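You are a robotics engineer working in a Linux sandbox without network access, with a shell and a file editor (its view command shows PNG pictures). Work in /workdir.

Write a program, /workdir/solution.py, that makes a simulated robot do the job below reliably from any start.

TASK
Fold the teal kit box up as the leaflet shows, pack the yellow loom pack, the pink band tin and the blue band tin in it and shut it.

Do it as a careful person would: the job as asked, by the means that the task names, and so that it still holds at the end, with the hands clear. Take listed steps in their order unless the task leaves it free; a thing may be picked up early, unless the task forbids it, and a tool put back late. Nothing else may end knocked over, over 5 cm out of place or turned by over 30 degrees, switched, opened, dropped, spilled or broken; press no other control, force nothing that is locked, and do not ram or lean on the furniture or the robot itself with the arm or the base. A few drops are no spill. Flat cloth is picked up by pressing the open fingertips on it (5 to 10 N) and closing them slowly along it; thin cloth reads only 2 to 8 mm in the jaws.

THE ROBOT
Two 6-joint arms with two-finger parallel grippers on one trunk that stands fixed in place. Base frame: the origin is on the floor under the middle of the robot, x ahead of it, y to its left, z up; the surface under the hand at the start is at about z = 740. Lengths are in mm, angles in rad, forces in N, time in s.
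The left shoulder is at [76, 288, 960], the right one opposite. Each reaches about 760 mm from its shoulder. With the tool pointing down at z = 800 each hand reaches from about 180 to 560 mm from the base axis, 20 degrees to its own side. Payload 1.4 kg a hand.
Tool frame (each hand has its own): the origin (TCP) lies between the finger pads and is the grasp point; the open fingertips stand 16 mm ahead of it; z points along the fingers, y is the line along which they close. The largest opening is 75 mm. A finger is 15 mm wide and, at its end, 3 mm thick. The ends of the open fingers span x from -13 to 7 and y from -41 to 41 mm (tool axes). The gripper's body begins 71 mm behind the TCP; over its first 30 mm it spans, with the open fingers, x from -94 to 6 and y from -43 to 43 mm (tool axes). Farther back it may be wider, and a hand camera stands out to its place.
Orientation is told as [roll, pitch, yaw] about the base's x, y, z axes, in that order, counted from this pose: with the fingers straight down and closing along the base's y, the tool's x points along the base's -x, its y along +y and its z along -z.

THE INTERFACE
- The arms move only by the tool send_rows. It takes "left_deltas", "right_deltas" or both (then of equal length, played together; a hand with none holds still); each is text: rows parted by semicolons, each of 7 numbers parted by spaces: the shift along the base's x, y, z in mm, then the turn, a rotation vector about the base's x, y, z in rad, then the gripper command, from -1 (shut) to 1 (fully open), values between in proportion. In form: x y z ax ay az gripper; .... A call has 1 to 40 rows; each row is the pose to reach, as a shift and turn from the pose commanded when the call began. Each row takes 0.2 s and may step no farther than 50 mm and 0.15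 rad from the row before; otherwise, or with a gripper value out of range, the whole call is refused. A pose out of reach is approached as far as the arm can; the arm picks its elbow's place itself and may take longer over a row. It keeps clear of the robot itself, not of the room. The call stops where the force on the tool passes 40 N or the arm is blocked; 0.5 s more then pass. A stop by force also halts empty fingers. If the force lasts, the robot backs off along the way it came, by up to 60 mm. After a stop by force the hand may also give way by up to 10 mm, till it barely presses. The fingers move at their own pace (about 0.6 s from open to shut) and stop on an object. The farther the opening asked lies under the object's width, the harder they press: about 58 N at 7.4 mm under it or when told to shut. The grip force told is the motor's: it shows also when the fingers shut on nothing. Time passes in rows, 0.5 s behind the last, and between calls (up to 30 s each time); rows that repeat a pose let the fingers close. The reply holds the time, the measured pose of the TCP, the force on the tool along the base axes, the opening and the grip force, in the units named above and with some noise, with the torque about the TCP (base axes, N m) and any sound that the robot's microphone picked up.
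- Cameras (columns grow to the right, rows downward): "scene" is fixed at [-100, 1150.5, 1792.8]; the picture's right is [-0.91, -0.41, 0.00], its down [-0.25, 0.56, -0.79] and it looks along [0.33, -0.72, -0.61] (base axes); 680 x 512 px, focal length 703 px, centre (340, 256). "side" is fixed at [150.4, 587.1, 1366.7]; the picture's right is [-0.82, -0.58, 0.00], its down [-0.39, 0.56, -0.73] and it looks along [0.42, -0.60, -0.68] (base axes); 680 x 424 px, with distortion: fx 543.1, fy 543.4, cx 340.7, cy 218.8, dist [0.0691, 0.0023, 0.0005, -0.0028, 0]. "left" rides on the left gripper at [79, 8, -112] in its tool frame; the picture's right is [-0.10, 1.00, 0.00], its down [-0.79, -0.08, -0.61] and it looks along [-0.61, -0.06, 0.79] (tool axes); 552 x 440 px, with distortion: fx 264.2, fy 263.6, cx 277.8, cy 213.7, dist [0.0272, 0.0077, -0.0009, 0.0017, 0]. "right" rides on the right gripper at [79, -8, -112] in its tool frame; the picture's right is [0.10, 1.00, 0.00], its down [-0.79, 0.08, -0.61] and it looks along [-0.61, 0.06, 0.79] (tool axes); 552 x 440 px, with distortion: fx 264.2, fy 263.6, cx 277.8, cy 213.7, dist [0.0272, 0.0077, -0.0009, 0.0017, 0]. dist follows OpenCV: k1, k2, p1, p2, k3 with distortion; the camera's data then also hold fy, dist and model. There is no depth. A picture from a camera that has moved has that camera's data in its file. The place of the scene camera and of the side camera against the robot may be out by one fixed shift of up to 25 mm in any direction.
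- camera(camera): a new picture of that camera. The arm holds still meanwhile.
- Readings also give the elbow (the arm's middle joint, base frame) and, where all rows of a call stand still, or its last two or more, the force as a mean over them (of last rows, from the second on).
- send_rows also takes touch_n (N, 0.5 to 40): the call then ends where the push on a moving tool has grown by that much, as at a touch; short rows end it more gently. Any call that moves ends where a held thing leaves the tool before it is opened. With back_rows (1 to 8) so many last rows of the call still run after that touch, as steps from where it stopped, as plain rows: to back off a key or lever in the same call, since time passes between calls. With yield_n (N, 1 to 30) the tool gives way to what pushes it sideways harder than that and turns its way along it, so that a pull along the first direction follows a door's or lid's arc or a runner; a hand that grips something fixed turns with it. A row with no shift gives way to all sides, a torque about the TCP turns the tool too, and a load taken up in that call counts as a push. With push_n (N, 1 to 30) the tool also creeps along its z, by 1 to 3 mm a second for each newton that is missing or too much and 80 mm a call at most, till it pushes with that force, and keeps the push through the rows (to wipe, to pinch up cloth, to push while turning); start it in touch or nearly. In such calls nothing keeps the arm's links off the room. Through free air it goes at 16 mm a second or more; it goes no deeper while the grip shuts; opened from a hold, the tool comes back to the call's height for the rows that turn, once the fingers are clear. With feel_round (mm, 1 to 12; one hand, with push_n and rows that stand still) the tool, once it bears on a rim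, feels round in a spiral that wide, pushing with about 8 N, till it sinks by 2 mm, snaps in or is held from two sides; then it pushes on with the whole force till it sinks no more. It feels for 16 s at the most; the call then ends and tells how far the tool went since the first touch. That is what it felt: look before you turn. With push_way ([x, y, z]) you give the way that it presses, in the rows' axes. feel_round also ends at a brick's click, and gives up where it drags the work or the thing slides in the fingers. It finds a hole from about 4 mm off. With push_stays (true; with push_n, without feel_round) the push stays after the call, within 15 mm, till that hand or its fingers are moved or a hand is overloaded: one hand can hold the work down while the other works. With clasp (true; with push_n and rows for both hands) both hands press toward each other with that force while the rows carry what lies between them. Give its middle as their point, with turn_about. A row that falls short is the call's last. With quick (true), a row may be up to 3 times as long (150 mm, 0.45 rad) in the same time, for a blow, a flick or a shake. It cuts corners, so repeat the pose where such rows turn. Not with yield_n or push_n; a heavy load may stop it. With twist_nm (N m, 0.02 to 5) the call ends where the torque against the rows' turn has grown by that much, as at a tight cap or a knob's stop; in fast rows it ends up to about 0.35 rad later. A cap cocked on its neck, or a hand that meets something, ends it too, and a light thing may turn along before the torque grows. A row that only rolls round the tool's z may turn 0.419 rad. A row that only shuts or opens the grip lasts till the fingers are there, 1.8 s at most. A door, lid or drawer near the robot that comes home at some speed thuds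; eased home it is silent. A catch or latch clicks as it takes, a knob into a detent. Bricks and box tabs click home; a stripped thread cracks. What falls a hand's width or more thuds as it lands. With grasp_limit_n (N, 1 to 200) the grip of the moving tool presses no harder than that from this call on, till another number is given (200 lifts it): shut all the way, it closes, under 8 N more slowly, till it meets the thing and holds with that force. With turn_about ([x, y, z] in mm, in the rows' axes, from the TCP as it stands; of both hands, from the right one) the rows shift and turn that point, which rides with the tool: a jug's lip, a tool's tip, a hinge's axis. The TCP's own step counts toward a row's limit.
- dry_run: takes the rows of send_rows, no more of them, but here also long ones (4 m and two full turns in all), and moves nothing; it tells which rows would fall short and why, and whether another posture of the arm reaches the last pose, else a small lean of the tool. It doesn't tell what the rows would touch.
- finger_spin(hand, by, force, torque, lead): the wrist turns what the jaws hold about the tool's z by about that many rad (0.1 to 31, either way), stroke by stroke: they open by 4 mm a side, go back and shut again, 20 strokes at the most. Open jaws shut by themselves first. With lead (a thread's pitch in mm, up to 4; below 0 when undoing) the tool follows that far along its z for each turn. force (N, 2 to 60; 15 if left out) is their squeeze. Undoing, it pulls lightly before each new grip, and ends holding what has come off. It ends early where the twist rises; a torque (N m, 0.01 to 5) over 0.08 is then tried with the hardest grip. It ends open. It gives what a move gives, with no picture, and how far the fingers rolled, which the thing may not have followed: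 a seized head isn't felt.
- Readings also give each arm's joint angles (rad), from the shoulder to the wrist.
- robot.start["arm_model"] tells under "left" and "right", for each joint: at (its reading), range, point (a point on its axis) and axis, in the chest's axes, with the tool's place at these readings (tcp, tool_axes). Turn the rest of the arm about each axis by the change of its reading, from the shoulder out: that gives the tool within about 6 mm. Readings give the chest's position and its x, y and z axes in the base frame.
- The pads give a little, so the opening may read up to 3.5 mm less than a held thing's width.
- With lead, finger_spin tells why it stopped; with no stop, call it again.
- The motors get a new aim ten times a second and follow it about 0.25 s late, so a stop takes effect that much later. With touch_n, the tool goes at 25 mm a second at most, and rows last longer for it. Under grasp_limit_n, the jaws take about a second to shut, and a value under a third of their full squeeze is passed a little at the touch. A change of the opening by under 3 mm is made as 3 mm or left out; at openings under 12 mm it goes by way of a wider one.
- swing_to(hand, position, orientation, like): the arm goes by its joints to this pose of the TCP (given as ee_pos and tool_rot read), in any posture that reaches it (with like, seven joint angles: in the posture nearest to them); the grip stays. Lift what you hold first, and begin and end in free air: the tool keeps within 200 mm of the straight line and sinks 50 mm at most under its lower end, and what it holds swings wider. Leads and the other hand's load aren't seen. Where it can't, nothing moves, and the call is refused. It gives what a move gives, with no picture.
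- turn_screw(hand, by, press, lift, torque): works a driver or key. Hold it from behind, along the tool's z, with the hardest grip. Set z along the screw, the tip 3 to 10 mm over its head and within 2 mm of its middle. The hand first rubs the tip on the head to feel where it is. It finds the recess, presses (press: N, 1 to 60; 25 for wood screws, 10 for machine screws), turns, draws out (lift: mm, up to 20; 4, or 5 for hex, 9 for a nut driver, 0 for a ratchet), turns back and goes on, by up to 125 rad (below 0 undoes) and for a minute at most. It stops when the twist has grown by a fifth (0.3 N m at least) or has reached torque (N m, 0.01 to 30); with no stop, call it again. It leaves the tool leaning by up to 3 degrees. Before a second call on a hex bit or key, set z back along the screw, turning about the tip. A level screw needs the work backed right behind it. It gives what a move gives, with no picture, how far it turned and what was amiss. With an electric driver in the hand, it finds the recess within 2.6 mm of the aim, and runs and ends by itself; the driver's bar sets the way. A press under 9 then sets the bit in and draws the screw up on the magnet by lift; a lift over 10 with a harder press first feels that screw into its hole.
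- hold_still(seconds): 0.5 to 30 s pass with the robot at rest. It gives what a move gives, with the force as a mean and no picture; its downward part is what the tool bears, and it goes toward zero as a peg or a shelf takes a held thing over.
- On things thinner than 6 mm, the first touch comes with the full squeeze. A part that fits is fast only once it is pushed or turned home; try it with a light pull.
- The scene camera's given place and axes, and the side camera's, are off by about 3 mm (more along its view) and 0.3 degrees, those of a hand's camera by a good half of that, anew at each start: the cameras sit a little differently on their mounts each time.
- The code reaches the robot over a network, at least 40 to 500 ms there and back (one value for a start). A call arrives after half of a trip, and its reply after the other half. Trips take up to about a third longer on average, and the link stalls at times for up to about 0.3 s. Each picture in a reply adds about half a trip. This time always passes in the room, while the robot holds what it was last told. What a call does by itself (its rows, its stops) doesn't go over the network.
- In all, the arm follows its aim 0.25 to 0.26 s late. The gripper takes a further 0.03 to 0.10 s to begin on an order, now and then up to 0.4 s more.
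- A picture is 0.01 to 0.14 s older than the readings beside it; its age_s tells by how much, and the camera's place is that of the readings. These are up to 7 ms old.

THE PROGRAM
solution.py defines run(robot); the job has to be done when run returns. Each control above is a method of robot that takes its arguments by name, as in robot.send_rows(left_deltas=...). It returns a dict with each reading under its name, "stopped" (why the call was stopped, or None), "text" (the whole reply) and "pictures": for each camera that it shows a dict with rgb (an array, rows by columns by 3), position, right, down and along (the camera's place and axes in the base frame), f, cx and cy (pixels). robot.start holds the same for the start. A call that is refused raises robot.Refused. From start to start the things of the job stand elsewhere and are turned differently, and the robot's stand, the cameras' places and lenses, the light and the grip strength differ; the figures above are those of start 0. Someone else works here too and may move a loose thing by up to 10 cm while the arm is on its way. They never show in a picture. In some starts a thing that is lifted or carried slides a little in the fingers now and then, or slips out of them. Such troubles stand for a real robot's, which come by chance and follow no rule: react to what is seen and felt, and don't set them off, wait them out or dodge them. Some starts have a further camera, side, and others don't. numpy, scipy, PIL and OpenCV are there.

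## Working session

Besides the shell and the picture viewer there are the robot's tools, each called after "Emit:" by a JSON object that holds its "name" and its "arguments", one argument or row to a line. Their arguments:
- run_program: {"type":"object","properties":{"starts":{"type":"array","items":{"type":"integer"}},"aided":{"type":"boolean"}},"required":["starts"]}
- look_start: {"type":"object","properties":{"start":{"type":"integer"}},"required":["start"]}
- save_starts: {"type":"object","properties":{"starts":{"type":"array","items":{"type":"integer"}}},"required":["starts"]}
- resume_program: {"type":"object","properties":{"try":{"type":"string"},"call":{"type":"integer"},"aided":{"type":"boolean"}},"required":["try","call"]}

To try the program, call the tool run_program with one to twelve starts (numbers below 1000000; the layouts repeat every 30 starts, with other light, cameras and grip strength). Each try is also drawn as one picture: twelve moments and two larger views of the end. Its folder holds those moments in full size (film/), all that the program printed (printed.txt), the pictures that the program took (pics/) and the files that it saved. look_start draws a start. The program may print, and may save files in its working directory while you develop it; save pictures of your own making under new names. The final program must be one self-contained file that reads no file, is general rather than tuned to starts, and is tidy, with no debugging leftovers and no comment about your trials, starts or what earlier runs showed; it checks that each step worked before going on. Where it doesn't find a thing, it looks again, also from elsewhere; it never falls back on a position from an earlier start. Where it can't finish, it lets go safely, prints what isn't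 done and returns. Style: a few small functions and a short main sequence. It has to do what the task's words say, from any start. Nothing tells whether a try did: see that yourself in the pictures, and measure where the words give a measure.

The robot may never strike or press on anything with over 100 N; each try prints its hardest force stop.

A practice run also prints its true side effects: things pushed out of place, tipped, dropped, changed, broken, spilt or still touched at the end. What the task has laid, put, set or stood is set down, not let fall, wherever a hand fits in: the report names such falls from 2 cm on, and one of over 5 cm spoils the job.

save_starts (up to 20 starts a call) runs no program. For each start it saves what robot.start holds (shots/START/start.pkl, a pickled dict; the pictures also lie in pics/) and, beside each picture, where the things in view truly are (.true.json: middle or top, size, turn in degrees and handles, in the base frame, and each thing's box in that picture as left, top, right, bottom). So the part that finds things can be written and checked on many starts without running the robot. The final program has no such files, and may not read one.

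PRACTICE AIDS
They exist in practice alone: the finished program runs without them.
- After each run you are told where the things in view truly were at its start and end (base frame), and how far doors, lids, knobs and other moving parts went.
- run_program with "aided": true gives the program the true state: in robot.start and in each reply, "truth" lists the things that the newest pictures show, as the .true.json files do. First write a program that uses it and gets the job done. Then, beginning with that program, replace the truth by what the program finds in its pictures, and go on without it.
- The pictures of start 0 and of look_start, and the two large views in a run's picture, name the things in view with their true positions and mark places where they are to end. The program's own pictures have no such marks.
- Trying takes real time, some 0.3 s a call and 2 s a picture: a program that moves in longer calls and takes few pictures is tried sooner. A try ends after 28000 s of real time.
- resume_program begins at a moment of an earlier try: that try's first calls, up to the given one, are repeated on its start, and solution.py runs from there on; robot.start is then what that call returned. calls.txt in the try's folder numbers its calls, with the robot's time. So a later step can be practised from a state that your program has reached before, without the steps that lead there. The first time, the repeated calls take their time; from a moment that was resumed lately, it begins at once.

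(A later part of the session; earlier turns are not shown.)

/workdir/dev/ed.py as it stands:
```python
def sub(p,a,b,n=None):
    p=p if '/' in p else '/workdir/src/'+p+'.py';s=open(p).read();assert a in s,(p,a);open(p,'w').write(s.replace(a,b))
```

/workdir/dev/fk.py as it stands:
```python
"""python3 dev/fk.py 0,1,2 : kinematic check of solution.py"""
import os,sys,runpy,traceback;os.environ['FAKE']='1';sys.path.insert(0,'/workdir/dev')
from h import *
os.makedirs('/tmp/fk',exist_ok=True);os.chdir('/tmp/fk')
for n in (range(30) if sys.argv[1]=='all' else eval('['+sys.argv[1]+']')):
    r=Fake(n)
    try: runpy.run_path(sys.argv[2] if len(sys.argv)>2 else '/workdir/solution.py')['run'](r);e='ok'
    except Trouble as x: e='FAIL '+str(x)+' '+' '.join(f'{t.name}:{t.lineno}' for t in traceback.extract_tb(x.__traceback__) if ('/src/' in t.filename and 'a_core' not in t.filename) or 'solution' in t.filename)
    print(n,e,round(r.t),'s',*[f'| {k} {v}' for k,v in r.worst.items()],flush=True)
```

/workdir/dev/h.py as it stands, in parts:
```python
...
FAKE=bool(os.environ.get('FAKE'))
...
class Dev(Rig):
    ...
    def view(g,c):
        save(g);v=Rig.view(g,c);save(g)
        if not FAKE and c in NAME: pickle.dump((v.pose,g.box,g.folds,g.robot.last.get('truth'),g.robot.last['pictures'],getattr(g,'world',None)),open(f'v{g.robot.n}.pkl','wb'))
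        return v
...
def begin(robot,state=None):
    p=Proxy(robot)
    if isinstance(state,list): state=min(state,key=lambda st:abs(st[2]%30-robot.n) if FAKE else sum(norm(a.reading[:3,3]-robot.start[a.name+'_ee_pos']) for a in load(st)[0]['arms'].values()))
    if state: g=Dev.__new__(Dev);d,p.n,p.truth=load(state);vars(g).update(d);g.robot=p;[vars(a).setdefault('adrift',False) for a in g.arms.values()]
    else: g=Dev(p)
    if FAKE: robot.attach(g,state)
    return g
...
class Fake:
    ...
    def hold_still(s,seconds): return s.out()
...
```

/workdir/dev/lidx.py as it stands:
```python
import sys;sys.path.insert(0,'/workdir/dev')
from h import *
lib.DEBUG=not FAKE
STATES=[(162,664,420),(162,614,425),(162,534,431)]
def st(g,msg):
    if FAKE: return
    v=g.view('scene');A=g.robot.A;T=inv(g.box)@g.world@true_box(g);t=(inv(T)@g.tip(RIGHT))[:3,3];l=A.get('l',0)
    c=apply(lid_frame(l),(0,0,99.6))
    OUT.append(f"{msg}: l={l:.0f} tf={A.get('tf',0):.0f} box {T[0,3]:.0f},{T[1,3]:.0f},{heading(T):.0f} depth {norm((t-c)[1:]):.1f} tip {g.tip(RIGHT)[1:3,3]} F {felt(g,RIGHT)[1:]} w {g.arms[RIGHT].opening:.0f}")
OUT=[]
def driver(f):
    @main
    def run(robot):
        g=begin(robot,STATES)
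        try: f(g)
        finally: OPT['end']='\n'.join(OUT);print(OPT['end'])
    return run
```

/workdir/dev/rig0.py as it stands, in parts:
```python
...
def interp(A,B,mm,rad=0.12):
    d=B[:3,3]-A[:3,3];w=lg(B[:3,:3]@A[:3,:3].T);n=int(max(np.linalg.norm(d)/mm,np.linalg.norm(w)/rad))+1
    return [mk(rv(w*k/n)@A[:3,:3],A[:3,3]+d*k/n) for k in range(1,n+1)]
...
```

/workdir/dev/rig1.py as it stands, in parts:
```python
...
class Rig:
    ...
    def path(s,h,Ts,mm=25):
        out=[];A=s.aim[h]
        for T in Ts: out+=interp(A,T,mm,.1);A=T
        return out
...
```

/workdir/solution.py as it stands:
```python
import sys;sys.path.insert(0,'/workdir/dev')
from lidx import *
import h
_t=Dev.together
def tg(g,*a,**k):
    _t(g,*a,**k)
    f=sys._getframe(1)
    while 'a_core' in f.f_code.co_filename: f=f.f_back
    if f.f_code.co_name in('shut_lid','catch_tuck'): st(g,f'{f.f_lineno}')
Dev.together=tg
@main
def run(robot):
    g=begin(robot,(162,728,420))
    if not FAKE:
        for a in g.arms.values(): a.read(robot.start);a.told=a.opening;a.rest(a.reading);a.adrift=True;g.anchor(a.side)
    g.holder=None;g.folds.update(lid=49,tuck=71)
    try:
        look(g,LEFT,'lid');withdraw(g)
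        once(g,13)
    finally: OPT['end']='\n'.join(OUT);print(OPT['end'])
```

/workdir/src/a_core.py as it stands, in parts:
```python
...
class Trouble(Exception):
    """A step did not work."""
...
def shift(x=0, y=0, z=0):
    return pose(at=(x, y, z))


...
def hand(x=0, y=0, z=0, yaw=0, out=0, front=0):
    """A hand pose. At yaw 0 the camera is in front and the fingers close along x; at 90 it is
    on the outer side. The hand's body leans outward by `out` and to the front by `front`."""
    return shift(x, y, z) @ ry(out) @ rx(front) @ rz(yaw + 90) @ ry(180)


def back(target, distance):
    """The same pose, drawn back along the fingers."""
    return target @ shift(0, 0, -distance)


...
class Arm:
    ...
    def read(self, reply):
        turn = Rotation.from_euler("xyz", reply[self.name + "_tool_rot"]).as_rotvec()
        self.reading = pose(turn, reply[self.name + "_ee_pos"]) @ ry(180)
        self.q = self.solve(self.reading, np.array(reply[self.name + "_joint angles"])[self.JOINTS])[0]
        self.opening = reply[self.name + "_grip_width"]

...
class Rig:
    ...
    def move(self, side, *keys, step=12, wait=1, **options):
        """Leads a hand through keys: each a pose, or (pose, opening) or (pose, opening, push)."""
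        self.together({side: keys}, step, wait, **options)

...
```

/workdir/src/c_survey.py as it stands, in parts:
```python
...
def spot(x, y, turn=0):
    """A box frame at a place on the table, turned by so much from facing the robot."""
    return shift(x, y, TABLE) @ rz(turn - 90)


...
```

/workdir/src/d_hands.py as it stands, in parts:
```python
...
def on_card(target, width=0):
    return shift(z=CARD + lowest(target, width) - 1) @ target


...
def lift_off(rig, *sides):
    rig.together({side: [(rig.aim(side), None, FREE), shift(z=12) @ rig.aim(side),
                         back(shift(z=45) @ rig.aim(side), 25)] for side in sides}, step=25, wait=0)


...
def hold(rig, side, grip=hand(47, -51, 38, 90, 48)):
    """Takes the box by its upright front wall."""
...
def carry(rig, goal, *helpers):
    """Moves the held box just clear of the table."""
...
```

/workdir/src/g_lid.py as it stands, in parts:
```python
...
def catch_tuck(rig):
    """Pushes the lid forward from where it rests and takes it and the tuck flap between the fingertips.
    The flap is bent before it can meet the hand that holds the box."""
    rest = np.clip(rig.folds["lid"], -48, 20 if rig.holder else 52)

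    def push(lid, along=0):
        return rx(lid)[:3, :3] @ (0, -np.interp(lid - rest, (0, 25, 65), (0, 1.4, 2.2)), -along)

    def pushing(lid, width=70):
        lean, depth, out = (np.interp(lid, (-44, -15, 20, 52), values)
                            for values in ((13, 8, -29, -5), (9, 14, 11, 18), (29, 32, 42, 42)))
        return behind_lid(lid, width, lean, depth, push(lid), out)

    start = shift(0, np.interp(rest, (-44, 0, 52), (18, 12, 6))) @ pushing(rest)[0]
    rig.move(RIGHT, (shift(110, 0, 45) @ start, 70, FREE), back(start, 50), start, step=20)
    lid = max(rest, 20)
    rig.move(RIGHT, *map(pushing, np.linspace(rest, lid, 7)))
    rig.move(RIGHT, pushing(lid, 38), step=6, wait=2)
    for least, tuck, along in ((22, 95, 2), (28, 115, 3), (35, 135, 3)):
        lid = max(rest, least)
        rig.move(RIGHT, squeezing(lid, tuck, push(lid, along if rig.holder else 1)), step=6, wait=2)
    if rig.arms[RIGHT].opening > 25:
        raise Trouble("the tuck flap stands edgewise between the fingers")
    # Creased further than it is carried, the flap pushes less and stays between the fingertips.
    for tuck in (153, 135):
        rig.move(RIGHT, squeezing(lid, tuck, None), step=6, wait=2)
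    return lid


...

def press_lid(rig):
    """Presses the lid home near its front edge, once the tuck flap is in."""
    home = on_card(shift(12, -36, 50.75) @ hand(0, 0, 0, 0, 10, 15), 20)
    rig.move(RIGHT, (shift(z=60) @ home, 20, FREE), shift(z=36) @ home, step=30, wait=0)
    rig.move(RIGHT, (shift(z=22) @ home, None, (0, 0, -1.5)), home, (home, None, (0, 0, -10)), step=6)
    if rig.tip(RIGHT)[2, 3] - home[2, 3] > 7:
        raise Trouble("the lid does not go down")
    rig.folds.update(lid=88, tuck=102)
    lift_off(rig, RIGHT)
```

Emit:
{"name": "resume_program", "arguments": {
  "try": "161_start420",
  "call": 601,
  "aided": true
}}

```text
start 420: the program ran to its end; ended at 800 s after 68 calls; force stops 0; side effects: none; picture: runs/168_start420/film.png
truly, at the start (base frame, mm): teal kit box middle [397.0, 58.0, 741.0], turned -69.0 degrees; yellow loom pack middle [430.0, -267.0, 759.0], turned -157.0 degrees; teal kit box inside top [401.0, 59.0, 742.0], turned -69.0 degrees; pink band tin middle [371.0, -130.0, 759.0], turned -157.0 degrees; blue band tin middle [401.0, -199.0, 759.0], turned -157.0 degrees; party goods board middle [401.0, -198.0, 745.0], turned -157.0 degrees; teal kit box left front ear middle [290.0, 129.0, 741.0], turned to 0.0 degrees (shut 90.0, open 0.0); teal kit box front wall middle [326.0, 31.0, 741.0], turned to 0.0 degrees (shut 90.0, open 0.0); teal kit box right front ear middle [365.0, -67.0, 741.0], turned to -0.1 degrees (shut 90.0, open 0.0); teal kit box left outer wall middle [357.0, 161.0, 741.0], turned to -0.0 degrees (shut 90.0, open 0.0); teal kit box right inner wall middle [456.0, -96.0, 741.0], turned to -0.0 degrees (shut 90.0, open 0.0); teal kit box left wall top middle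 [347.0, 187.0, 741.0], turned to 0.0 degrees (shut 90.0, open 0.0); teal kit box right wall top middle [446.0, -71.0, 741.0], turned to -0.0 degrees (shut 90.0, open 0.0); teal kit box left inner wall middle [338.0, 212.0, 741.0], turned to 0.0 degrees (shut 90.0, open 0.0); teal kit box right outer wall middle [437.0, -46.0, 741.0], turned to -0.1 degrees (shut 90.0, open 0.0); teal kit box left back ear middle [429.0, 183.0, 741.0], turned to 0.0 degrees (shut 90.0, open 0.0)
truly, at the end (base frame, mm): teal kit box middle [460.0, 82.0, 741.0], turned -72.0 degrees; yellow loom pack middle [458.0, 78.0, 752.0], turned -162.0 degrees; teal kit box inside top [464.0, 83.0, 742.0], turned -72.0 degrees; pink band tin middle [440.0, 123.0, 751.0], turned -34.0 degrees; blue band tin middle [469.0, 33.0, 751.0], turned -20.0 degrees; teal kit box tuck flap middle [420.0, 68.0, 848.0], turned to 71.3 degrees (shut 90.0, open 0.0); teal kit box right lid wing middle [484.0, 9.0, 813.0], turned to 93.6 degrees (shut 90.0, open 0.0); teal kit box lid middle [473.0, 86.0, 825.0], turned to 46.5 degrees (shut 90.0, open 0.0); teal kit box front wall middle [412.0, 66.0, 766.0], turned to 90.6 degrees (shut 90.0, open 0.0); teal kit box right wall top middle [486.0, 2.0, 791.0], turned to 91.7 degrees (shut 90.0, open 0.0); teal kit box right front ear middle [459.0, -7.0, 764.0], turned to 89.4 degrees (shut 90.0, open 0.0); teal kit box right inner wall middle [485.0, 5.0, 767.0], turned to 87.5 degrees (shut 90.0, open 0.0); teal kit box right outer wall middle [487.0, 0.0, 766.0], turned to 89.5 degrees (shut 90.0, open 0.0); teal kit box left lid wing middle [436.0, 155.0, 813.0], turned to 90.7 degrees (shut 90.0, open 0.0); teal kit box right back ear middle [513.0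, 11.0, 764.0], turned to 89.4 degrees (shut 90.0, open 0.0); teal kit box left wall top middle [434.0, 161.0, 791.0], turned to 92.9 degrees (shut 90.0, open 0.0)
truly, parts that move: teal kit box left front ear turns from 90 (shut) to 0 (open) degrees: 0 at the start, 0 to 172 on the way, 89.4 at the end; teal kit box front wall turns from 90 (shut) to 0 (open) degrees: 0 at the start, 0 to 91.6 on the way, 90.6 at the end; teal kit box right front ear turns from 90 (shut) to 0 (open) degrees: -0.1 at the start, -0.1 to 172 on the way, 89.4 at the end; teal kit box left outer wall turns from 90 (shut) to 0 (open) degrees: -0 at the start, -0.1 to 90.5 on the way, 89.5 at the end; teal kit box right inner wall turns from 90 (shut) to 0 (open) degrees: -0 at the start, -0 to 105.6 on the way, 87.5 at the end; teal kit box left wall top turns from 90 (shut) to 0 (open) degrees: 0 at the start, -0.3 to 100.4 on the way, 92.9 at the end; teal kit box right wall top turns from 90 (shut) to 0 (open) degrees: -0 at the start, -0.3 to 100.4 on the way, 91.7 at the end; teal kit box left inner wall turns from 90 (shut) to 0 (open) degrees: 0 at the start, 0 to 101.5 on the way, 86.3 at the end
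Trouble the fold stands at 47 degrees run:19 close:111 check:10
```

```bash
cd /workdir && grep -v "^Traceback\|^  " runs/168_start420/log.txt | cut -c1-170
```

```text
agreeing 321 {'l': 51} [733] box [-1. -1.  0.] 0 tilt 0 fw=91 l=50 lbe=90 lfe=89 liw=86 llw=91 low=90 lwt=93 rlw=94 tf=59
agreeing 134 {} [744] box [1. 3. 0.] 0 tilt 0 bw=91 fw=91 l=50 llw=91 rbe=90 rfe=89 riw=88 rlw=94 row=90 rwt=92 tf=59
agreeing 285 {'l': 47} [796] box [1. 0. 0.] 0 tilt 0 fw=91 l=46 llw=91 lwt=93 rbe=89 rfe=89 riw=88 rlw=94 row=90 rwt=92 tf=71
80: l=52 tf=59 box 1,3,0 depth 18.1 tip [-41.5 104.7] F [-0.1  0.7] w 70
82: l=54 tf=59 box 1,3,0 depth 20.0 tip [-46.8 105.2] F [-0.2  0.1] w 70
83: l=54 tf=59 box 1,3,0 depth 5.9 tip [-31.4 105.2] F [-0.1 -0.5] w 38
86: l=60 tf=66 box 2,14,6 depth 6.7 tip [-23.5  96.7] F [ 0.2 -0.1] w 32
86: l=62 tf=70 box -1,19,9 depth 7.6 tip [-19.9  95.1] F [ 0.3 -0.4] w 26
86: l=64 tf=70 box -2,22,10 depth 6.6 tip [-17.8  94.3] F [ 0.5 -0.6] w 19
91: l=63 tf=70 box -3,26,11 depth 7.5 tip [-13.2  97.3] F [ 1.4 -1.4] w 12
91: l=64 tf=70 box -3,26,11 depth 9.6 tip [-16.1  95.2] F [0.1 0. ] w 19
101: l=66 tf=70 box -3,26,11 depth 15.4 tip [-23.5  91.4] F [ 0.6 -1.5] w 19
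104: l=68 tf=70 box -3,26,11 depth 17.1 tip [-26.   85.8] F [ 0.6 -1.2] w 19
104: l=70 tf=70 box -3,26,11 depth 19.0 tip [-28.1  79.7] F [-0.3  0.1] w 19
104: l=70 tf=70 box -3,26,11 depth 21.5 tip [-30.   76.8] F [ 0.3 -0.8] w 19
104: l=71 tf=70 box -3,27,11 depth 24.3 tip [-31.3  72.7] F [ 0.4 -0.6] w 19
107: l=59 tf=76 box -6,37,17 depth 107.9 tip [-56.7  22.5] F [ 0.1 -0.8] w 34
110: l=46 tf=71 box -12,43,19 depth 71.1 tip [-37.5 107. ] F [-0.2  0.5] w 34
lib.Trouble: the fold stands at 47 degrees
```

```bash
cd /workdir && cp -r src bak/src_168 && python3 - <<'E'
import sys;sys.path.insert(0,'dev')
from ed import sub
sub('d_hands','''        rig.move(side, (back(shift(z=40) @ grip, 30), 30, FREE), back(grip, 35), grip, step=20, wait=0)
''','''        way = [hand(*READY), back(grip, 75)] if rig.folds.get("lid", 0) > 20 else [back(shift(z=40) @ grip, 30)]
        rig.move(side, (way[0], 30, FREE), *way[1:], back(grip, 35), grip, step=20, wait=0)
''')
sub('y_main','''    if rig.folds["lid"] < 20:
        # The holding hand lies low, so that the tuck flap's corner passes it.
        hold(rig, LEFT, hand(48, -51, 41, 90, 59))
        carry(rig, spot(388, rig.box[1, 3], 0))
    if rig.folds["lid"] < 62:
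''','''    if rig.folds["lid"] < 62:
        # The holding hand lies low, so that the tuck flap's corner passes it.
        hold(rig, LEFT, hand(48, -51, 41, 90, 59))
        carry(rig, spot(388, rig.box[1, 3], 0))
''')
sub('g_lid','-48, 20 if rig.holder else 52)','-48, 52)')
sub('g_lid','push(lid, along if rig.holder else 1)','push(lid, along)')
E
python3 dev/fk.py 0 | tail -3
```

```text
0 ok 83 s
```

Emit:
{"name": "resume_program", "arguments": {
  "try": "161_start420",
  "call": 601,
  "aided": true
}}

```text
start 420: the program ran to its end; ended at 828 s after 91 calls; force stops 0; side effects: none; picture: runs/169_start420/film.png
truly, at the start (base frame, mm): teal kit box middle [397.0, 58.0, 741.0], turned -69.0 degrees; yellow loom pack middle [430.0, -267.0, 759.0], turned -157.0 degrees; teal kit box inside top [401.0, 59.0, 742.0], turned -69.0 degrees; pink band tin middle [371.0, -130.0, 759.0], turned -157.0 degrees; blue band tin middle [401.0, -199.0, 759.0], turned -157.0 degrees; party goods board middle [401.0, -198.0, 745.0], turned -157.0 degrees; teal kit box left front ear middle [290.0, 129.0, 741.0], turned to 0.0 degrees (shut 90.0, open 0.0); teal kit box front wall middle [326.0, 31.0, 741.0], turned to 0.0 degrees (shut 90.0, open 0.0); teal kit box right front ear middle [365.0, -67.0, 741.0], turned to -0.1 degrees (shut 90.0, open 0.0); teal kit box left outer wall middle [357.0, 161.0, 741.0], turned to -0.0 degrees (shut 90.0, open 0.0); teal kit box right inner wall middle [456.0, -96.0, 741.0], turned to -0.0 degrees (shut 90.0, open 0.0); teal kit box left wall top middle [347.0, 187.0, 741.0], turned to 0.0 degrees (shut 90.0, open 0.0); teal kit box right wall top middle [446.0, -71.0, 741.0], turned to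 -0.0 degrees (shut 90.0, open 0.0); teal kit box left inner wall middle [338.0, 212.0, 741.0], turned to 0.0 degrees (shut 90.0, open 0.0); teal kit box right outer wall middle [437.0, -46.0, 741.0], turned to -0.1 degrees (shut 90.0, open 0.0); teal kit box left back ear middle [429.0, 183.0, 741.0], turned to 0.0 degrees (shut 90.0, open 0.0)
truly, at the end (base frame, mm): teal kit box middle [399.0, 65.0, 741.0], turned -96.0 degrees; yellow loom pack middle [394.0, 64.0, 752.0], turned 175.0 degrees; teal kit box inside top [403.0, 64.0, 742.0], turned -96.0 degrees; pink band tin middle [392.0, 114.0, 751.0], turned -57.0 degrees; blue band tin middle [389.0, 19.0, 751.0], turned -42.0 degrees; teal kit box right lid wing middle [389.0, -11.0, 807.0], turned to 93.5 degrees (shut 90.0, open 0.0); teal kit box tuck flap middle [348.0, 69.0, 842.0], turned to 55.9 degrees (shut 90.0, open 0.0); teal kit box right wall top middle [391.0, -19.0, 791.0], turned to 91.6 degrees (shut 90.0, open 0.0); teal kit box lid middle [408.0, 64.0, 820.0], turned to 52.7 degrees (shut 90.0, open 0.0); teal kit box right front ear middle [362.0, -16.0, 764.0], turned to 89.4 degrees (shut 90.0, open 0.0); teal kit box right inner wall middle [391.0, -16.0, 767.0], turned to 87.5 degrees (shut 90.0, open 0.0); teal kit box right outer wall middle [390.0, -21.0, 766.0], turned to 89.5 degrees (shut 90.0, open 0.0); teal kit box front wall middle [348.0, 70.0, 766.0], turned to 90.7 degrees (shut 90.0, open 0.0); teal kit box back wall middle [449.0, 60.0, 766.0], turned to 91.2 degrees (shut 90.0, open 0.0); teal kit box left lid wing middle [404.0, 141.0, 807.0], turned to 92.4 degrees (shut 90.0, open 0.0); teal kit box left wall top middle [407.0, 148.0, 791.0], turned to 94.9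 degrees (shut 90.0, open 0.0)
truly, parts that move: teal kit box left front ear turns from 90 (shut) to 0 (open) degrees: 0 at the start, 0 to 89.5 on the way, 89.4 at the end; teal kit box front wall turns from 90 (shut) to 0 (open) degrees: 0 at the start, 0 to 91.6 on the way, 90.7 at the end; teal kit box right front ear turns from 90 (shut) to 0 (open) degrees: -0.1 at the start, -0.1 to 89.5 on the way, 89.4 at the end; teal kit box left outer wall turns from 90 (shut) to 0 (open) degrees: -0 at the start, -0 to 89.9 on the way, 89.4 at the end; teal kit box right inner wall turns from 90 (shut) to 0 (open) degrees: -0 at the start, -0 to 87.5 on the way, 87.5 at the end; teal kit box left wall top turns from 90 (shut) to 0 (open) degrees: 0 at the start, 0 to 94.9 on the way, 94.9 at the end; teal kit box right wall top turns from 90 (shut) to 0 (open) degrees: -0 at the start, -0 to 91.7 on the way, 91.6 at the end; teal kit box left inner wall turns from 90 (shut) to 0 (open) degrees: 0 at the start, 0 to 86.3 on the way, 84.3 at the end
Trouble the fold stands at 54 degrees run:19 close:110 check:10
```

```bash
cd /workdir && grep -v "^Traceback\|^  " runs/169_start420/log.txt | cut -c1-170
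```

```text
agreeing 325 {'l': 51} [733] box [-1. -1.  0.] 0 tilt 0 bw=91 fw=91 l=50 lfe=89 liw=86 llw=91 low=90 lwt=93 rlw=94 tf=59
agreeing 318 {} [746] box [-1. -1.  0.] 0 tilt 0 l=50 lfe=89 liw=86 llw=91 lwt=93 riw=88 rlw=94 row=90 rwt=92 tf=59
agreeing 122 {} [759] box [1. 1. 2.] -1 tilt 2 bw=91 fw=91 l=50 lfe=89 liw=84 llw=92 low=89 lwt=95 rfe=89 rlw=94 rwt=92 tf=59
agreeing 184 {'l': 54} [819] box [-1.  1.  0.] 0 tilt 0 bw=91 fw=91 l=53 llw=92 lwt=95 rfe=89 riw=88 rlw=94 row=90 rwt=92 tf=56
80: l=51 tf=59 box 1,1,-1 depth 18.9 tip [-42.  106.1] F [0.1 0.2] w 70
82: l=53 tf=59 box 1,1,-1 depth 19.6 tip [-46.7 105.5] F [-0.2  1.1] w 70
83: l=55 tf=62 box 1,1,-1 depth 5.3 tip [-31.9 104.5] F [0.1 0.4] w 38
86: l=57 tf=63 box 1,1,0 depth 5.0 tip [-27.1 107.3] F [ 2.9 -4.2] w 33
86: l=64 tf=52 box 1,1,0 depth 22.3 tip [-20.9 110.2] F [ 4.2 -5. ] w 27
86: l=60 tf=55 box 1,1,0 depth 23.2 tip [-11.6 107.9] F [ 4.3 -6.1] w 20
91: l=60 tf=55 box 1,1,0 depth 28.0 tip [-6.3 98.9] F [ 0.8 -1.4] w 13
91: l=60 tf=55 box 1,1,0 depth 30.5 tip [ -3.8 101.2] F [-0.5 -0.9] w 20
101: l=60 tf=55 box 1,1,0 depth 27.2 tip [ -7.1 101.8] F [-1.6 -1.8] w 20
104: l=70 tf=55 box -6,-9,-6 depth 32.7 tip [-22.6  87.5] F [ 0.1 -1.1] w 20
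104: l=74 tf=55 box -6,-9,-6 depth 33.5 tip [-24.3  83.1] F [-0.3 -0.1] w 20
104: l=77 tf=55 box -6,-9,-6 depth 33.8 tip [-25.9  79.3] F [-0.9  0.6] w 20
104: l=80 tf=55 box -6,-9,-6 depth 34.1 tip [-26.7  76.7] F [-1.3  0.5] w 20
104: l=81 tf=55 box -6,-9,-6 depth 33.6 tip [-28.1  74.8] F [ 0.5 -1.2] w 20
104: l=84 tf=55 box -6,-9,-6 depth 33.0 tip [-29.5  72. ] F [-0.2 -1.3] w 20
107: l=87 tf=53 box -6,-10,-7 depth 22.9 tip [-40.6  59.1] F [  0.7 -11.2] w 34
110: l=60 tf=55 box -9,-9,-7 depth 13.9 tip [-38.2 108. ] F [-0.3  0.1] w 35
lib.Trouble: the fold stands at 54 degrees
```

```bash
cd /workdir && python3 - <<'E'
import sys;sys.path.insert(0,'dev')
from ed import sub
sub('g_lid','''np.interp(lid, (-44, -15, 20, 52), values)
                            for values in ((13, 8, -29, -5), (9, 14, 11, 18), (29, 32, 42, 42)))''','''np.interp(lid, (-44, -15, 20, 60), values)
                            for values in ((13, 8, -29, 13), (9, 14, 11, 28), (29, 32, 42, 42)))''')
sub('g_lid','''    lid = max(rest, 20)
    rig.move(RIGHT, *map(pushing, np.linspace(rest, lid, 7)))
    rig.move(RIGHT, pushing(lid, 38), step=6, wait=2)
    for least, tuck, along in ((22, 95, 2), (28, 115, 3), (35, 135, 3)):
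        lid = max(rest, least)
''','''    lid = 20 if rest < 20 else 60
    rig.move(RIGHT, *map(pushing, np.linspace(rest, lid, 7)))
    rig.move(RIGHT, pushing(lid, 38), step=6, wait=2)
    for least, tuck, along in ((22, 95, 2), (28, 115, 3), (35, 135, 3)):
        lid = max(min(lid, 54), least)
''')
E
python3 dev/fk.py 0 | tail -3
```

```text
0 ok 83 s
```

Emit:
{"name": "resume_program", "arguments": {
  "try": "161_start420",
  "call": 601,
  "aided": true
}}

```text
start 420: the program ran to its end; ended at 844 s after 102 calls; force stops 0; side effects: none; picture: runs/170_start420/film.png
truly, at the start (base frame, mm): teal kit box middle [397.0, 58.0, 741.0], turned -69.0 degrees; yellow loom pack middle [430.0, -267.0, 759.0], turned -157.0 degrees; teal kit box inside top [401.0, 59.0, 742.0], turned -69.0 degrees; pink band tin middle [371.0, -130.0, 759.0], turned -157.0 degrees; blue band tin middle [401.0, -199.0, 759.0], turned -157.0 degrees; party goods board middle [401.0, -198.0, 745.0], turned -157.0 degrees; teal kit box left front ear middle [290.0, 129.0, 741.0], turned to 0.0 degrees (shut 90.0, open 0.0); teal kit box front wall middle [326.0, 31.0, 741.0], turned to 0.0 degrees (shut 90.0, open 0.0); teal kit box right front ear middle [365.0, -67.0, 741.0], turned to -0.1 degrees (shut 90.0, open 0.0); teal kit box left outer wall middle [357.0, 161.0, 741.0], turned to -0.0 degrees (shut 90.0, open 0.0); teal kit box right inner wall middle [456.0, -96.0, 741.0], turned to -0.0 degrees (shut 90.0, open 0.0); teal kit box left wall top middle [347.0, 187.0, 741.0], turned to 0.0 degrees (shut 90.0, open 0.0); teal kit box right wall top middle [446.0, -71.0, 741.0], turned to -0.0 degrees (shut 90.0, open 0.0); teal kit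 box left inner wall middle [338.0, 212.0, 741.0], turned to 0.0 degrees (shut 90.0, open 0.0); teal kit box right outer wall middle [437.0, -46.0, 741.0], turned to -0.1 degrees (shut 90.0, open 0.0); teal kit box left back ear middle [429.0, 183.0, 741.0], turned to 0.0 degrees (shut 90.0, open 0.0)
truly, at the end (base frame, mm): teal kit box middle [415.0, 63.0, 741.0], turned -88.0 degrees; yellow loom pack middle [412.0, 60.0, 752.0], turned -178.0 degrees; pink band tin middle [406.0, 109.0, 752.0], turned -51.0 degrees; blue band tin middle [411.0, 14.0, 751.0], turned -36.0 degrees; teal kit box right wall top middle [418.0, -20.0, 791.0], turned to 91.6 degrees (shut 90.0, open 0.0); teal kit box right lid wing middle [415.0, -13.0, 778.0], turned to 93.5 degrees (shut 90.0, open 0.0); teal kit box right front ear middle [389.0, -21.0, 765.0], turned to 89.4 degrees (shut 90.0, open 0.0); teal kit box lid middle [416.0, 63.0, 796.0], turned to 83.1 degrees (shut 90.0, open 0.0); teal kit box tuck flap middle [366.0, 62.0, 779.0], turned to 95.6 degrees (shut 90.0, open 0.0); teal kit box right inner wall middle [418.0, -18.0, 767.0], turned to 87.5 degrees (shut 90.0, open 0.0); teal kit box right outer wall middle [418.0, -23.0, 766.0], turned to 89.5 degrees (shut 90.0, open 0.0); teal kit box front wall middle [364.0, 62.0, 766.0], turned to 89.4 degrees (shut 90.0, open 0.0); teal kit box back wall middle [466.0, 65.0, 766.0], turned to 90.9 degrees (shut 90.0, open 0.0); teal kit box left wall top middle [413.0, 147.0, 791.0], turned to 97.0 degrees (shut 90.0, open 0.0); teal kit box left lid wing middle [410.0, 140.0, 778.0], turned to 92.3 degrees (shut 90.0, open 0.0); teal kit box left front ear middle [384.0, 146.0, 765.0], turned to 89.4 degrees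 (shut 90.0, open 0.0)
truly, parts that move: teal kit box left front ear turns from 90 (shut) to 0 (open) degrees: 0 at the start, 0 to 89.5 on the way, 89.4 at the end; teal kit box front wall turns from 90 (shut) to 0 (open) degrees: 0 at the start, 0 to 91.5 on the way, 89.4 at the end; teal kit box right front ear turns from 90 (shut) to 0 (open) degrees: -0.1 at the start, -0.1 to 89.5 on the way, 89.4 at the end; teal kit box left outer wall turns from 90 (shut) to 0 (open) degrees: -0 at the start, -0 to 89.5 on the way, 89.5 at the end; teal kit box right inner wall turns from 90 (shut) to 0 (open) degrees: -0 at the start, -0 to 87.5 on the way, 87.5 at the end; teal kit box left wall top turns from 90 (shut) to 0 (open) degrees: 0 at the start, 0 to 97.1 on the way, 97 at the end; teal kit box right wall top turns from 90 (shut) to 0 (open) degrees: -0 at the start, -0 to 91.7 on the way, 91.6 at the end; teal kit box left inner wall turns from 90 (shut) to 0 (open) degrees: 0 at the start, 0 to 86.3 on the way, 82 at the end
80: l=51 tf=59 box 1,3,0 depth 22.5 tip [-36.2  96.5] F [-0.1  0.1] w 70
82: l=58 tf=59 box 1,3,0 depth 23.7 tip [-40.9  82.9] F [-0.7 -0.9] w 70
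83: l=22 tf=123 box 1,2,-1 depth 38.7 tip [  3.3 106.7] F [-3.7 -2.6] w 39
86: l=52 tf=104 box 0,7,0 depth 13.0 tip [-19.4  98.6] F [ 0.6 -2.2] w 32
86: l=62 tf=112 box 0,7,0 depth 11.8 tip [-22.   88.7] F [ 1.6 -0.7] w 26
86: l=66 tf=129 box -1,7,0 depth 11.7 tip [-22.2  86.8] F [ 1.7 -1.1] w 18
91: l=67 tf=149 box -1,8,0 depth 12.9 tip [-19.9  87.1] F [ 3.6 -2.3] w 11
91: l=63 tf=130 box -1,8,0 depth 13.6 tip [-18.1  89.1] F [ 1.6 -0.9] w 20
101: l=63 tf=129 box -1,8,0 depth 10.5 tip [-23.6  87.5] F [ 0.5 -1.3] w 20
104: l=64 tf=124 box -5,7,1 depth 9.6 tip [-24.8  87.2] F [ 0.9 -1.2] w 20
104: l=68 tf=123 box -5,7,1 depth 9.2 tip [-27.6  81.6] F [-0.5  0.5] w 20
104: l=70 tf=123 box -5,8,1 depth 8.9 tip [-28.1  78.1] F [-0.6  1.1] w 20
104: l=71 tf=120 box -5,8,1 depth 7.5 tip [-30.2  76.7] F [ 1.1 -1.3] w 20
104: l=75 tf=117 box -5,8,1 depth 6.7 tip [-32.2  71.9] F [ 0.8 -1.2] w 20
107: l=92 tf=88 box -4,7,1 depth 6.8 tip [-40.8  55. ] F [ 0.4 -9.6] w 34
110: l=81 tf=97 box -6,8,1 depth 41.1 tip [-39.7 107.1] F [-0.2  0.1] w 34
```

```bash
cd /workdir && grep -v "^Traceback\|^  " runs/170_start420/log.txt | cut -c1-170
```

```text
agreeing 325 {'l': 51} [733] box [-1. -1.  0.] 0 tilt 0 bw=91 fw=91 l=50 lfe=89 liw=86 llw=91 low=90 lwt=93 rlw=94 tf=59
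agreeing 327 {} [746] box [-1. -1.  0.] 0 tilt 0 l=50 lfe=89 liw=86 llw=91 lwt=93 riw=88 rlw=94 row=90 rwt=92 tf=59
agreeing 120 {} [759] box [1. 3. 1.] 0 tilt 2 bw=91 fw=92 l=50 lfe=89 liw=84 llw=92 low=90 lwt=95 rfe=90 rlw=94 rwt=92 tf=59
agreeing 231 {'l': 82} [819] box [-1. -0.  0.] 0 tilt 0 bw=91 fw=89 l=81 lfe=89 llw=92 lwt=97 rfe=89 riw=88 rlw=94 row=90 rwt=92 tf=97
agreeing 239 {'l': 84} [830] box [-0. -0.  0.] 0 tilt 0 bw=91 fw=89 l=83 lfe=89 llw=92 lwt=97 rfe=89 riw=88 rlw=94 row=90 rwt=92 tf=96
80: l=51 tf=59 box 1,3,0 depth 22.5 tip [-36.2  96.5] F [-0.1  0.1] w 70
82: l=58 tf=59 box 1,3,0 depth 23.7 tip [-40.9  82.9] F [-0.7 -0.9] w 70
83: l=22 tf=123 box 1,2,-1 depth 38.7 tip [  3.3 106.7] F [-3.7 -2.6] w 39
86: l=52 tf=104 box 0,7,0 depth 13.0 tip [-19.4  98.6] F [ 0.6 -2.2] w 32
86: l=62 tf=112 box 0,7,0 depth 11.8 tip [-22.   88.7] F [ 1.6 -0.7] w 26
86: l=66 tf=129 box -1,7,0 depth 11.7 tip [-22.2  86.8] F [ 1.7 -1.1] w 18
91: l=67 tf=149 box -1,8,0 depth 12.9 tip [-19.9  87.1] F [ 3.6 -2.3] w 11
91: l=63 tf=130 box -1,8,0 depth 13.6 tip [-18.1  89.1] F [ 1.6 -0.9] w 20
101: l=63 tf=129 box -1,8,0 depth 10.5 tip [-23.6  87.5] F [ 0.5 -1.3] w 20
104: l=64 tf=124 box -5,7,1 depth 9.6 tip [-24.8  87.2] F [ 0.9 -1.2] w 20
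104: l=68 tf=123 box -5,7,1 depth 9.2 tip [-27.6  81.6] F [-0.5  0.5] w 20
104: l=70 tf=123 box -5,8,1 depth 8.9 tip [-28.1  78.1] F [-0.6  1.1] w 20
104: l=71 tf=120 box -5,8,1 depth 7.5 tip [-30.2  76.7] F [ 1.1 -1.3] w 20
104: l=75 tf=117 box -5,8,1 depth 6.7 tip [-32.2  71.9] F [ 0.8 -1.2] w 20
107: l=92 tf=88 box -4,7,1 depth 6.8 tip [-40.8  55. ] F [ 0.4 -9.6] w 34
110: l=81 tf=97 box -6,8,1 depth 41.1 tip [-39.7 107.1] F [-0.2  0.1] w 34
```

```bash
cd /workdir && ls runs/170_start420/st*.pkl | sed 's/.*st//' | sort -n | tail -2; tail -2 runs/170_start420/calls.txt; cat > solution.py <<'E'
import sys;sys.path.insert(0,'/workdir/dev')
from lidx import *
def s2(g,msg):
    if FAKE: return
    g.view('scene');A=dict(g.robot.A);g.view('right');A.update(g.robot.A)
    OUT.append(msg+' '+' '.join(f'{k}={A[k]:.1f}' for k in ('l','tf','fw','bw','llw','rlw') if k in A))
def pr(rig,y,force,hold,x=12):
    home = on_card(shift(x, y, 50.75) @ hand(0, 0, 0, 0, 10, 15), 20)
    rig.move(RIGHT, (shift(z=60) @ home, 20, FREE), shift(z=36) @ home, step=30, wait=0)
    rig.move(RIGHT, (shift(z=22) @ home, None, (0, 0, -1.5)), home, (home, None, (0, 0, -force)), step=6)
    if hold: rig.robot.hold_still(seconds=hold)
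    s2(rig,f'down {y} {force} {hold}')
    lift_off(rig, RIGHT);s2(rig,'  up')
@main
def run(robot):
    g=begin(robot,(170,830,420))
    try:
        s2(g,'start')
        pr(g,-36,10,0);pr(g,-36,10,15);pr(g,-44,18,0);pr(g,-36,4,0);pr(g,-36,10,0,-30)
        g.robot.hold_still(seconds=20);s2(g,'later')
    finally: OPT['end']='\n'.join(OUT);print(OPT['end'])
E
python3 dev/fk.py 0 | tail -3
```

```text
829.pkl
830.pkl
702 844.2 s send_rows
703 844.2 s camera

0 ok 34 s
```

Emit:
{"name": "resume_program", "arguments": {
  "try": "170_start420",
  "call": 703,
  "aided": true
}}

```text
start 420: the program ran to its end; ended at 916 s after 56 calls; force stops 0; side effects: none; picture: runs/171_start420/film.png
truly, at the start (base frame, mm): teal kit box middle [397.0, 58.0, 741.0], turned -69.0 degrees; yellow loom pack middle [430.0, -267.0, 759.0], turned -157.0 degrees; teal kit box inside top [401.0, 59.0, 742.0], turned -69.0 degrees; pink band tin middle [371.0, -130.0, 759.0], turned -157.0 degrees; blue band tin middle [401.0, -199.0, 759.0], turned -157.0 degrees; party goods board middle [401.0, -198.0, 745.0], turned -157.0 degrees; teal kit box left front ear middle [290.0, 129.0, 741.0], turned to 0.0 degrees (shut 90.0, open 0.0); teal kit box front wall middle [326.0, 31.0, 741.0], turned to 0.0 degrees (shut 90.0, open 0.0); teal kit box right front ear middle [365.0, -67.0, 741.0], turned to -0.1 degrees (shut 90.0, open 0.0); teal kit box left outer wall middle [357.0, 161.0, 741.0], turned to -0.0 degrees (shut 90.0, open 0.0); teal kit box right inner wall middle [456.0, -96.0, 741.0], turned to -0.0 degrees (shut 90.0, open 0.0); teal kit box left wall top middle [347.0, 187.0, 741.0], turned to 0.0 degrees (shut 90.0, open 0.0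); teal kit box right wall top middle [446.0, -71.0, 741.0], turned to -0.0 degrees (shut 90.0, open 0.0); teal kit box left inner wall middle [338.0, 212.0, 741.0], turned to 0.0 degrees (shut 90.0, open 0.0); teal kit box right outer wall middle [437.0, -46.0, 741.0], turned to -0.1 degrees (shut 90.0, open 0.0); teal kit box left back ear middle [429.0, 183.0, 741.0], turned to 0.0 degrees (shut 90.0, open 0.0)
truly, at the end (base frame, mm): teal kit box middle [416.0, 64.0, 741.0], turned -88.0 degrees; yellow loom pack middle [412.0, 61.0, 752.0], turned -178.0 degrees; pink band tin middle [406.0, 109.0, 752.0], turned -51.0 degrees; blue band tin middle [412.0, 14.0, 751.0], turned -36.0 degrees; teal kit box lid middle [416.0, 64.0, 790.0], turned to 90.4 degrees (shut 90.0, open 0.0); teal kit box tuck flap middle [367.0, 62.0, 767.0], turned to 89.1 degrees (shut 90.0, open 0.0); teal kit box front wall middle [365.0, 62.0, 766.0], turned to 89.5 degrees (shut 90.0, open 0.0); teal kit box left wall top middle [413.0, 147.0, 791.0], turned to 96.9 degrees (shut 90.0, open 0.0); teal kit box left lid wing middle [412.0, 140.0, 771.0], turned to 92.3 degrees (shut 90.0, open 0.0); teal kit box left front ear middle [384.0, 146.0, 765.0], turned to 89.4 degrees (shut 90.0, open 0.0); teal kit box left inner wall middle [413.0, 145.0, 766.0], turned to 82.2 degrees (shut 90.0, open 0.0); teal kit box left outer wall middle [413.0, 150.0, 766.0], turned to 89.5 degrees (shut 90.0, open 0.0); teal kit box right wall top middle [418.0, -20.0, 791.0], turned to 91.6 degrees (shut 90.0, open 0.0); teal kit box back wall middle [466.0, 65.0, 766.0], turned to 91.0 degrees (shut 90.0, open 0.0); teal kit box right lid wing middle [417.0, -13.0, 771.0], turned to 93.5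 degrees (shut 90.0, open 0.0); teal kit box right inner wall middle [418.0, -17.0, 767.0], turned to 87.5 degrees (shut 90.0, open 0.0)
truly, parts that move: teal kit box left front ear turns from 90 (shut) to 0 (open) degrees: 0 at the start, 0 to 89.5 on the way, 89.4 at the end; teal kit box front wall turns from 90 (shut) to 0 (open) degrees: 0 at the start, 0 to 91.5 on the way, 89.5 at the end; teal kit box right front ear turns from 90 (shut) to 0 (open) degrees: -0.1 at the start, -0.1 to 89.4 on the way, 89.4 at the end; teal kit box left outer wall turns from 90 (shut) to 0 (open) degrees: -0 at the start, -0 to 89.5 on the way, 89.5 at the end; teal kit box right inner wall turns from 90 (shut) to 0 (open) degrees: -0 at the start, -0 to 87.5 on the way, 87.5 at the end; teal kit box left wall top turns from 90 (shut) to 0 (open) degrees: 0 at the start, 0 to 97.1 on the way, 96.9 at the end; teal kit box right wall top turns from 90 (shut) to 0 (open) degrees: -0 at the start, -0 to 91.7 on the way, 91.6 at the end; teal kit box left inner wall turns from 90 (shut) to 0 (open) degrees: 0 at the start, 0 to 86.3 on the way, 82.2 at the end
start l=83.1 tf=95.6 fw=89.4 bw=90.9 llw=92.3 rlw=93.5
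down -36 10 0 l=91.5 tf=88.0 fw=89.4 bw=91.0 llw=92.3 rlw=93.5
  up l=82.3 tf=96.1 fw=89.4 bw=90.9 llw=92.3 rlw=93.5
down -36 10 15 l=91.5 tf=88.0 fw=89.4 bw=91.0 llw=92.3 rlw=93.5
  up l=83.3 tf=95.5 fw=89.4 bw=90.9 llw=92.3 rlw=93.5
down -44 18 0 l=89.5 tf=90.1 fw=89.4 bw=90.9 llw=92.3 rlw=93.5
  up l=89.5 tf=90.1 fw=89.5 bw=90.9 llw=92.3 rlw=93.5
down -36 4 0 l=91.4 tf=88.0 fw=89.5 bw=91.0 llw=92.3 rlw=93.5
  up l=89.9 tf=89.6 fw=89.5 bw=90.9 llw=92.3 rlw=93.5
down -36 10 0 l=91.5 tf=88.0 fw=89.5 bw=91.0 llw=92.3 rlw=93.5
  up l=90.4 tf=89.1 fw=89.5 bw=91.0 llw=92.3 rlw=93.5
later l=90.4 tf=89.1 fw=89.5 bw=91.0 llw=92.3 rlw=93.5
```

```bash
cd /workdir && grep -ci "sound\|click" runs/171_start420/log.txt; python3 - <<'E'
import sys;sys.path.insert(0,'dev')
from ed import sub
s=open('src/g_lid.py').read()
i=s.index('def press_lid')
s=s[:i]+'''def press_lid(rig):
    """Presses the lid home once the tuck flap is in: level with the front wall's rim, where it seats, then behind that."""
    for y, front in ((-48, 0), (-36, 15)):
        home = on_card(shift(12, y, 50.75) @ hand(0, 0, 0, 0, 10, front), 20)
        rig.move(RIGHT, (shift(z=60) @ home, 20, FREE), shift(z=36) @ home, step=30, wait=0)
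        rig.move(RIGHT, (shift(z=22) @ home, None, (0, 0, -1.5)), home, (home, None, (0, 0, -10)), step=6, wait=4)
        if rig.tip(RIGHT)[2, 3] - home[2, 3] > 7:
            raise Trouble("the lid does not go down")
        rig.folds.update(lid=88, tuck=102)
        lift_off(rig, RIGHT)
'''
open('src/g_lid.py','w').write(s)
E
cat > solution.py <<'E'
import sys;sys.path.insert(0,'/workdir/dev')
from lidx import *
def s2(g,msg):
    if FAKE: return
    g.view('scene');A=dict(g.robot.A);g.view('right');A.update(g.robot.A)
    OUT.append(msg+' '+' '.join(f'{k}={A[k]:.1f}' for k in ('l','tf') if k in A)+f' tip {g.tip(RIGHT)[:3,3]}')
_l=lib.lift_off
def lo(g,*s): s2(g,'down');_l(g,*s);s2(g,' up')
lib.lift_off=lo
@main
def run(robot):
    g=begin(robot,(170,830,420))
    try:
        s2(g,'start');press_lid(g)
    finally: OPT['end']='\n'.join(OUT);print(OPT['end'])
E
python3 dev/fk.py 0 | tail -1
```

```text
0
0 ok 16 s
```

Emit:
{"name": "resume_program", "arguments": {
  "try": "170_start420",
  "call": 703,
  "aided": true
}}

```text
start 420: the program ran to its end; ended at 861 s after 22 calls; force stops 0; side effects: none; picture: runs/172_start420/film.png
truly, at the start (base frame, mm): teal kit box middle [397.0, 58.0, 741.0], turned -69.0 degrees; yellow loom pack middle [430.0, -267.0, 759.0], turned -157.0 degrees; teal kit box inside top [401.0, 59.0, 742.0], turned -69.0 degrees; pink band tin middle [371.0, -130.0, 759.0], turned -157.0 degrees; blue band tin middle [401.0, -199.0, 759.0], turned -157.0 degrees; party goods board middle [401.0, -198.0, 745.0], turned -157.0 degrees; teal kit box left front ear middle [290.0, 129.0, 741.0], turned to 0.0 degrees (shut 90.0, open 0.0); teal kit box front wall middle [326.0, 31.0, 741.0], turned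 to 0.0 degrees (shut 90.0, open 0.0); teal kit box right front ear middle [365.0, -67.0, 741.0], turned to -0.1 degrees (shut 90.0, open 0.0); teal kit box left outer wall middle [357.0, 161.0, 741.0], turned to -0.0 degrees (shut 90.0, open 0.0); teal kit box right inner wall middle [456.0, -96.0, 741.0], turned to -0.0 degrees (shut 90.0, open 0.0); teal kit box left wall top middle [347.0, 187.0, 741.0], turned to 0.0 degrees (shut 90.0, open 0.0); teal kit box right wall top middle [446.0, -71.0, 741.0], turned to -0.0 degrees (shut 90.0, open 0.0); teal kit box left inner wall middle [338.0, 212.0, 741.0], turned to 0.0 degrees (shut 90.0, open 0.0); teal kit box right outer wall middle [437.0, -46.0, 741.0], turned to -0.1 degrees (shut 90.0, open 0.0); teal kit box left back ear middle [429.0, 183.0, 741.0], turned to 0.0 degrees (shut 90.0, open 0.0)
truly, at the end (base frame, mm): pink band tin middle [406.0, 109.0, 752.0], turned -51.0 degrees; teal kit box lid middle [416.0, 64.0, 792.0], turned to 87.6 degrees (shut 90.0, open 0.0); teal kit box tuck flap middle [366.0, 62.0, 772.0], turned to 91.9 degrees (shut 90.0, open 0.0); teal kit box front wall middle [364.0, 62.0, 766.0], turned to 89.5 degrees (shut 90.0, open 0.0); teal kit box right wall top middle [418.0, -20.0, 791.0], turned to 91.6 degrees (shut 90.0, open 0.0); teal kit box right lid wing middle [416.0, -13.0, 774.0], turned to 93.5 degrees (shut 90.0, open 0.0); teal kit box right inner wall middle [418.0, -17.0, 767.0], turned to 87.5 degrees (shut 90.0, open 0.0); teal kit box right outer wall middle [418.0, -23.0, 766.0], turned to 89.5 degrees (shut 90.0, open 0.0); teal kit box left wall top middle [413.0, 147.0, 791.0], turned to 97.0 degrees (shut 90.0, open 0.0); teal kit box back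 wall middle [466.0, 65.0, 766.0], turned to 90.9 degrees (shut 90.0, open 0.0); teal kit box left lid wing middle [411.0, 140.0, 774.0], turned to 92.3 degrees (shut 90.0, open 0.0); teal kit box left inner wall middle [413.0, 144.0, 766.0], turned to 82.1 degrees (shut 90.0, open 0.0); teal kit box left outer wall middle [413.0, 149.0, 766.0], turned to 89.5 degrees (shut 90.0, open 0.0); party goods board middle [400.0, -198.0, 744.0], turned -156.0 degrees; kit box leaflet middle [766.0, 95.0, 873.0], turned -85.0 degrees
truly, parts that move: teal kit box left front ear turns from 90 (shut) to 0 (open) degrees: 0 at the start, 0 to 0 on the way, 0 at the end; teal kit box front wall turns from 90 (shut) to 0 (open) degrees: 0 at the start, 0 to 89.5 on the way, 89.5 at the end; teal kit box right front ear turns from 90 (shut) to 0 (open) degrees: -0.1 at the start, -0.1 to 89.4 on the way, 89.4 at the end; teal kit box left outer wall turns from 90 (shut) to 0 (open) degrees: -0 at the start, -0 to 89.5 on the way, 89.5 at the end; teal kit box right inner wall turns from 90 (shut) to 0 (open) degrees: -0 at the start, -0 to 87.5 on the way, 87.5 at the end; teal kit box left wall top turns from 90 (shut) to 0 (open) degrees: 0 at the start, 0 to 97 on the way, 97 at the end; teal kit box right wall top turns from 90 (shut) to 0 (open) degrees: -0 at the start, -0 to 91.6 on the way, 91.6 at the end; teal kit box left inner wall turns from 90 (shut) to 0 (open) degrees: 0 at the start, 0 to 82.1 on the way, 82.1 at the end
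start l=83.1 tf=95.6 tip [ 75.9 -51.5 163.2]
down l=89.9 tf=89.6 tip [ 14.8 -49.7  53.7]
 up l=86.8 tf=92.6 tip [ 15.2 -51.9 121.6]
down l=91.5 tf=88.0 tip [ 18.  -40.   51.4]
 up l=87.6 tf=91.9 tip [ 13.6 -41.3 122.3]
```

```bash
cd /workdir && python3 - <<'E'
s=open('src/g_lid.py').read()
i=s.index('def press_lid')
s=s[:i]+'''def press_lid(rig):
    """Presses the lid home once the tuck flap is in: on the front wall's rim, which is pushed against the flap, and behind that."""
    for y, push in ((-45, (0, 3, -18)), (-36, (0, 0, -10))):
        home = on_card(shift(12, y, 50.75) @ hand(0, 0, 0, 0, 10, 15), 20)
        rig.move(RIGHT, (shift(z=60) @ home, 20, FREE), shift(z=36) @ home, step=30, wait=0)
        rig.move(RIGHT, (shift(z=22) @ home, None, (0, 0, -1.5)), home, (home, None, push), step=6, wait=2)
        if rig.tip(RIGHT)[2, 3] - home[2, 3] > 7:
            raise Trouble("the lid does not go down")
        rig.folds.update(lid=88, tuck=102)
        lift_off(rig, RIGHT)
'''
s=s.replace('(153, 135)','(149, 135)')
open('src/g_lid.py','w').write(s)
E
sed -i "s/for k in ('l','tf')/for k in ('l','tf','fw','bw')/; s/:.1f} /:.2f} /; s/{A\[k\]:.1f}/{A[k]:.2f}/" solution.py; python3 dev/fk.py 0 | tail -1
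```

```text
0 ok 16 s
```

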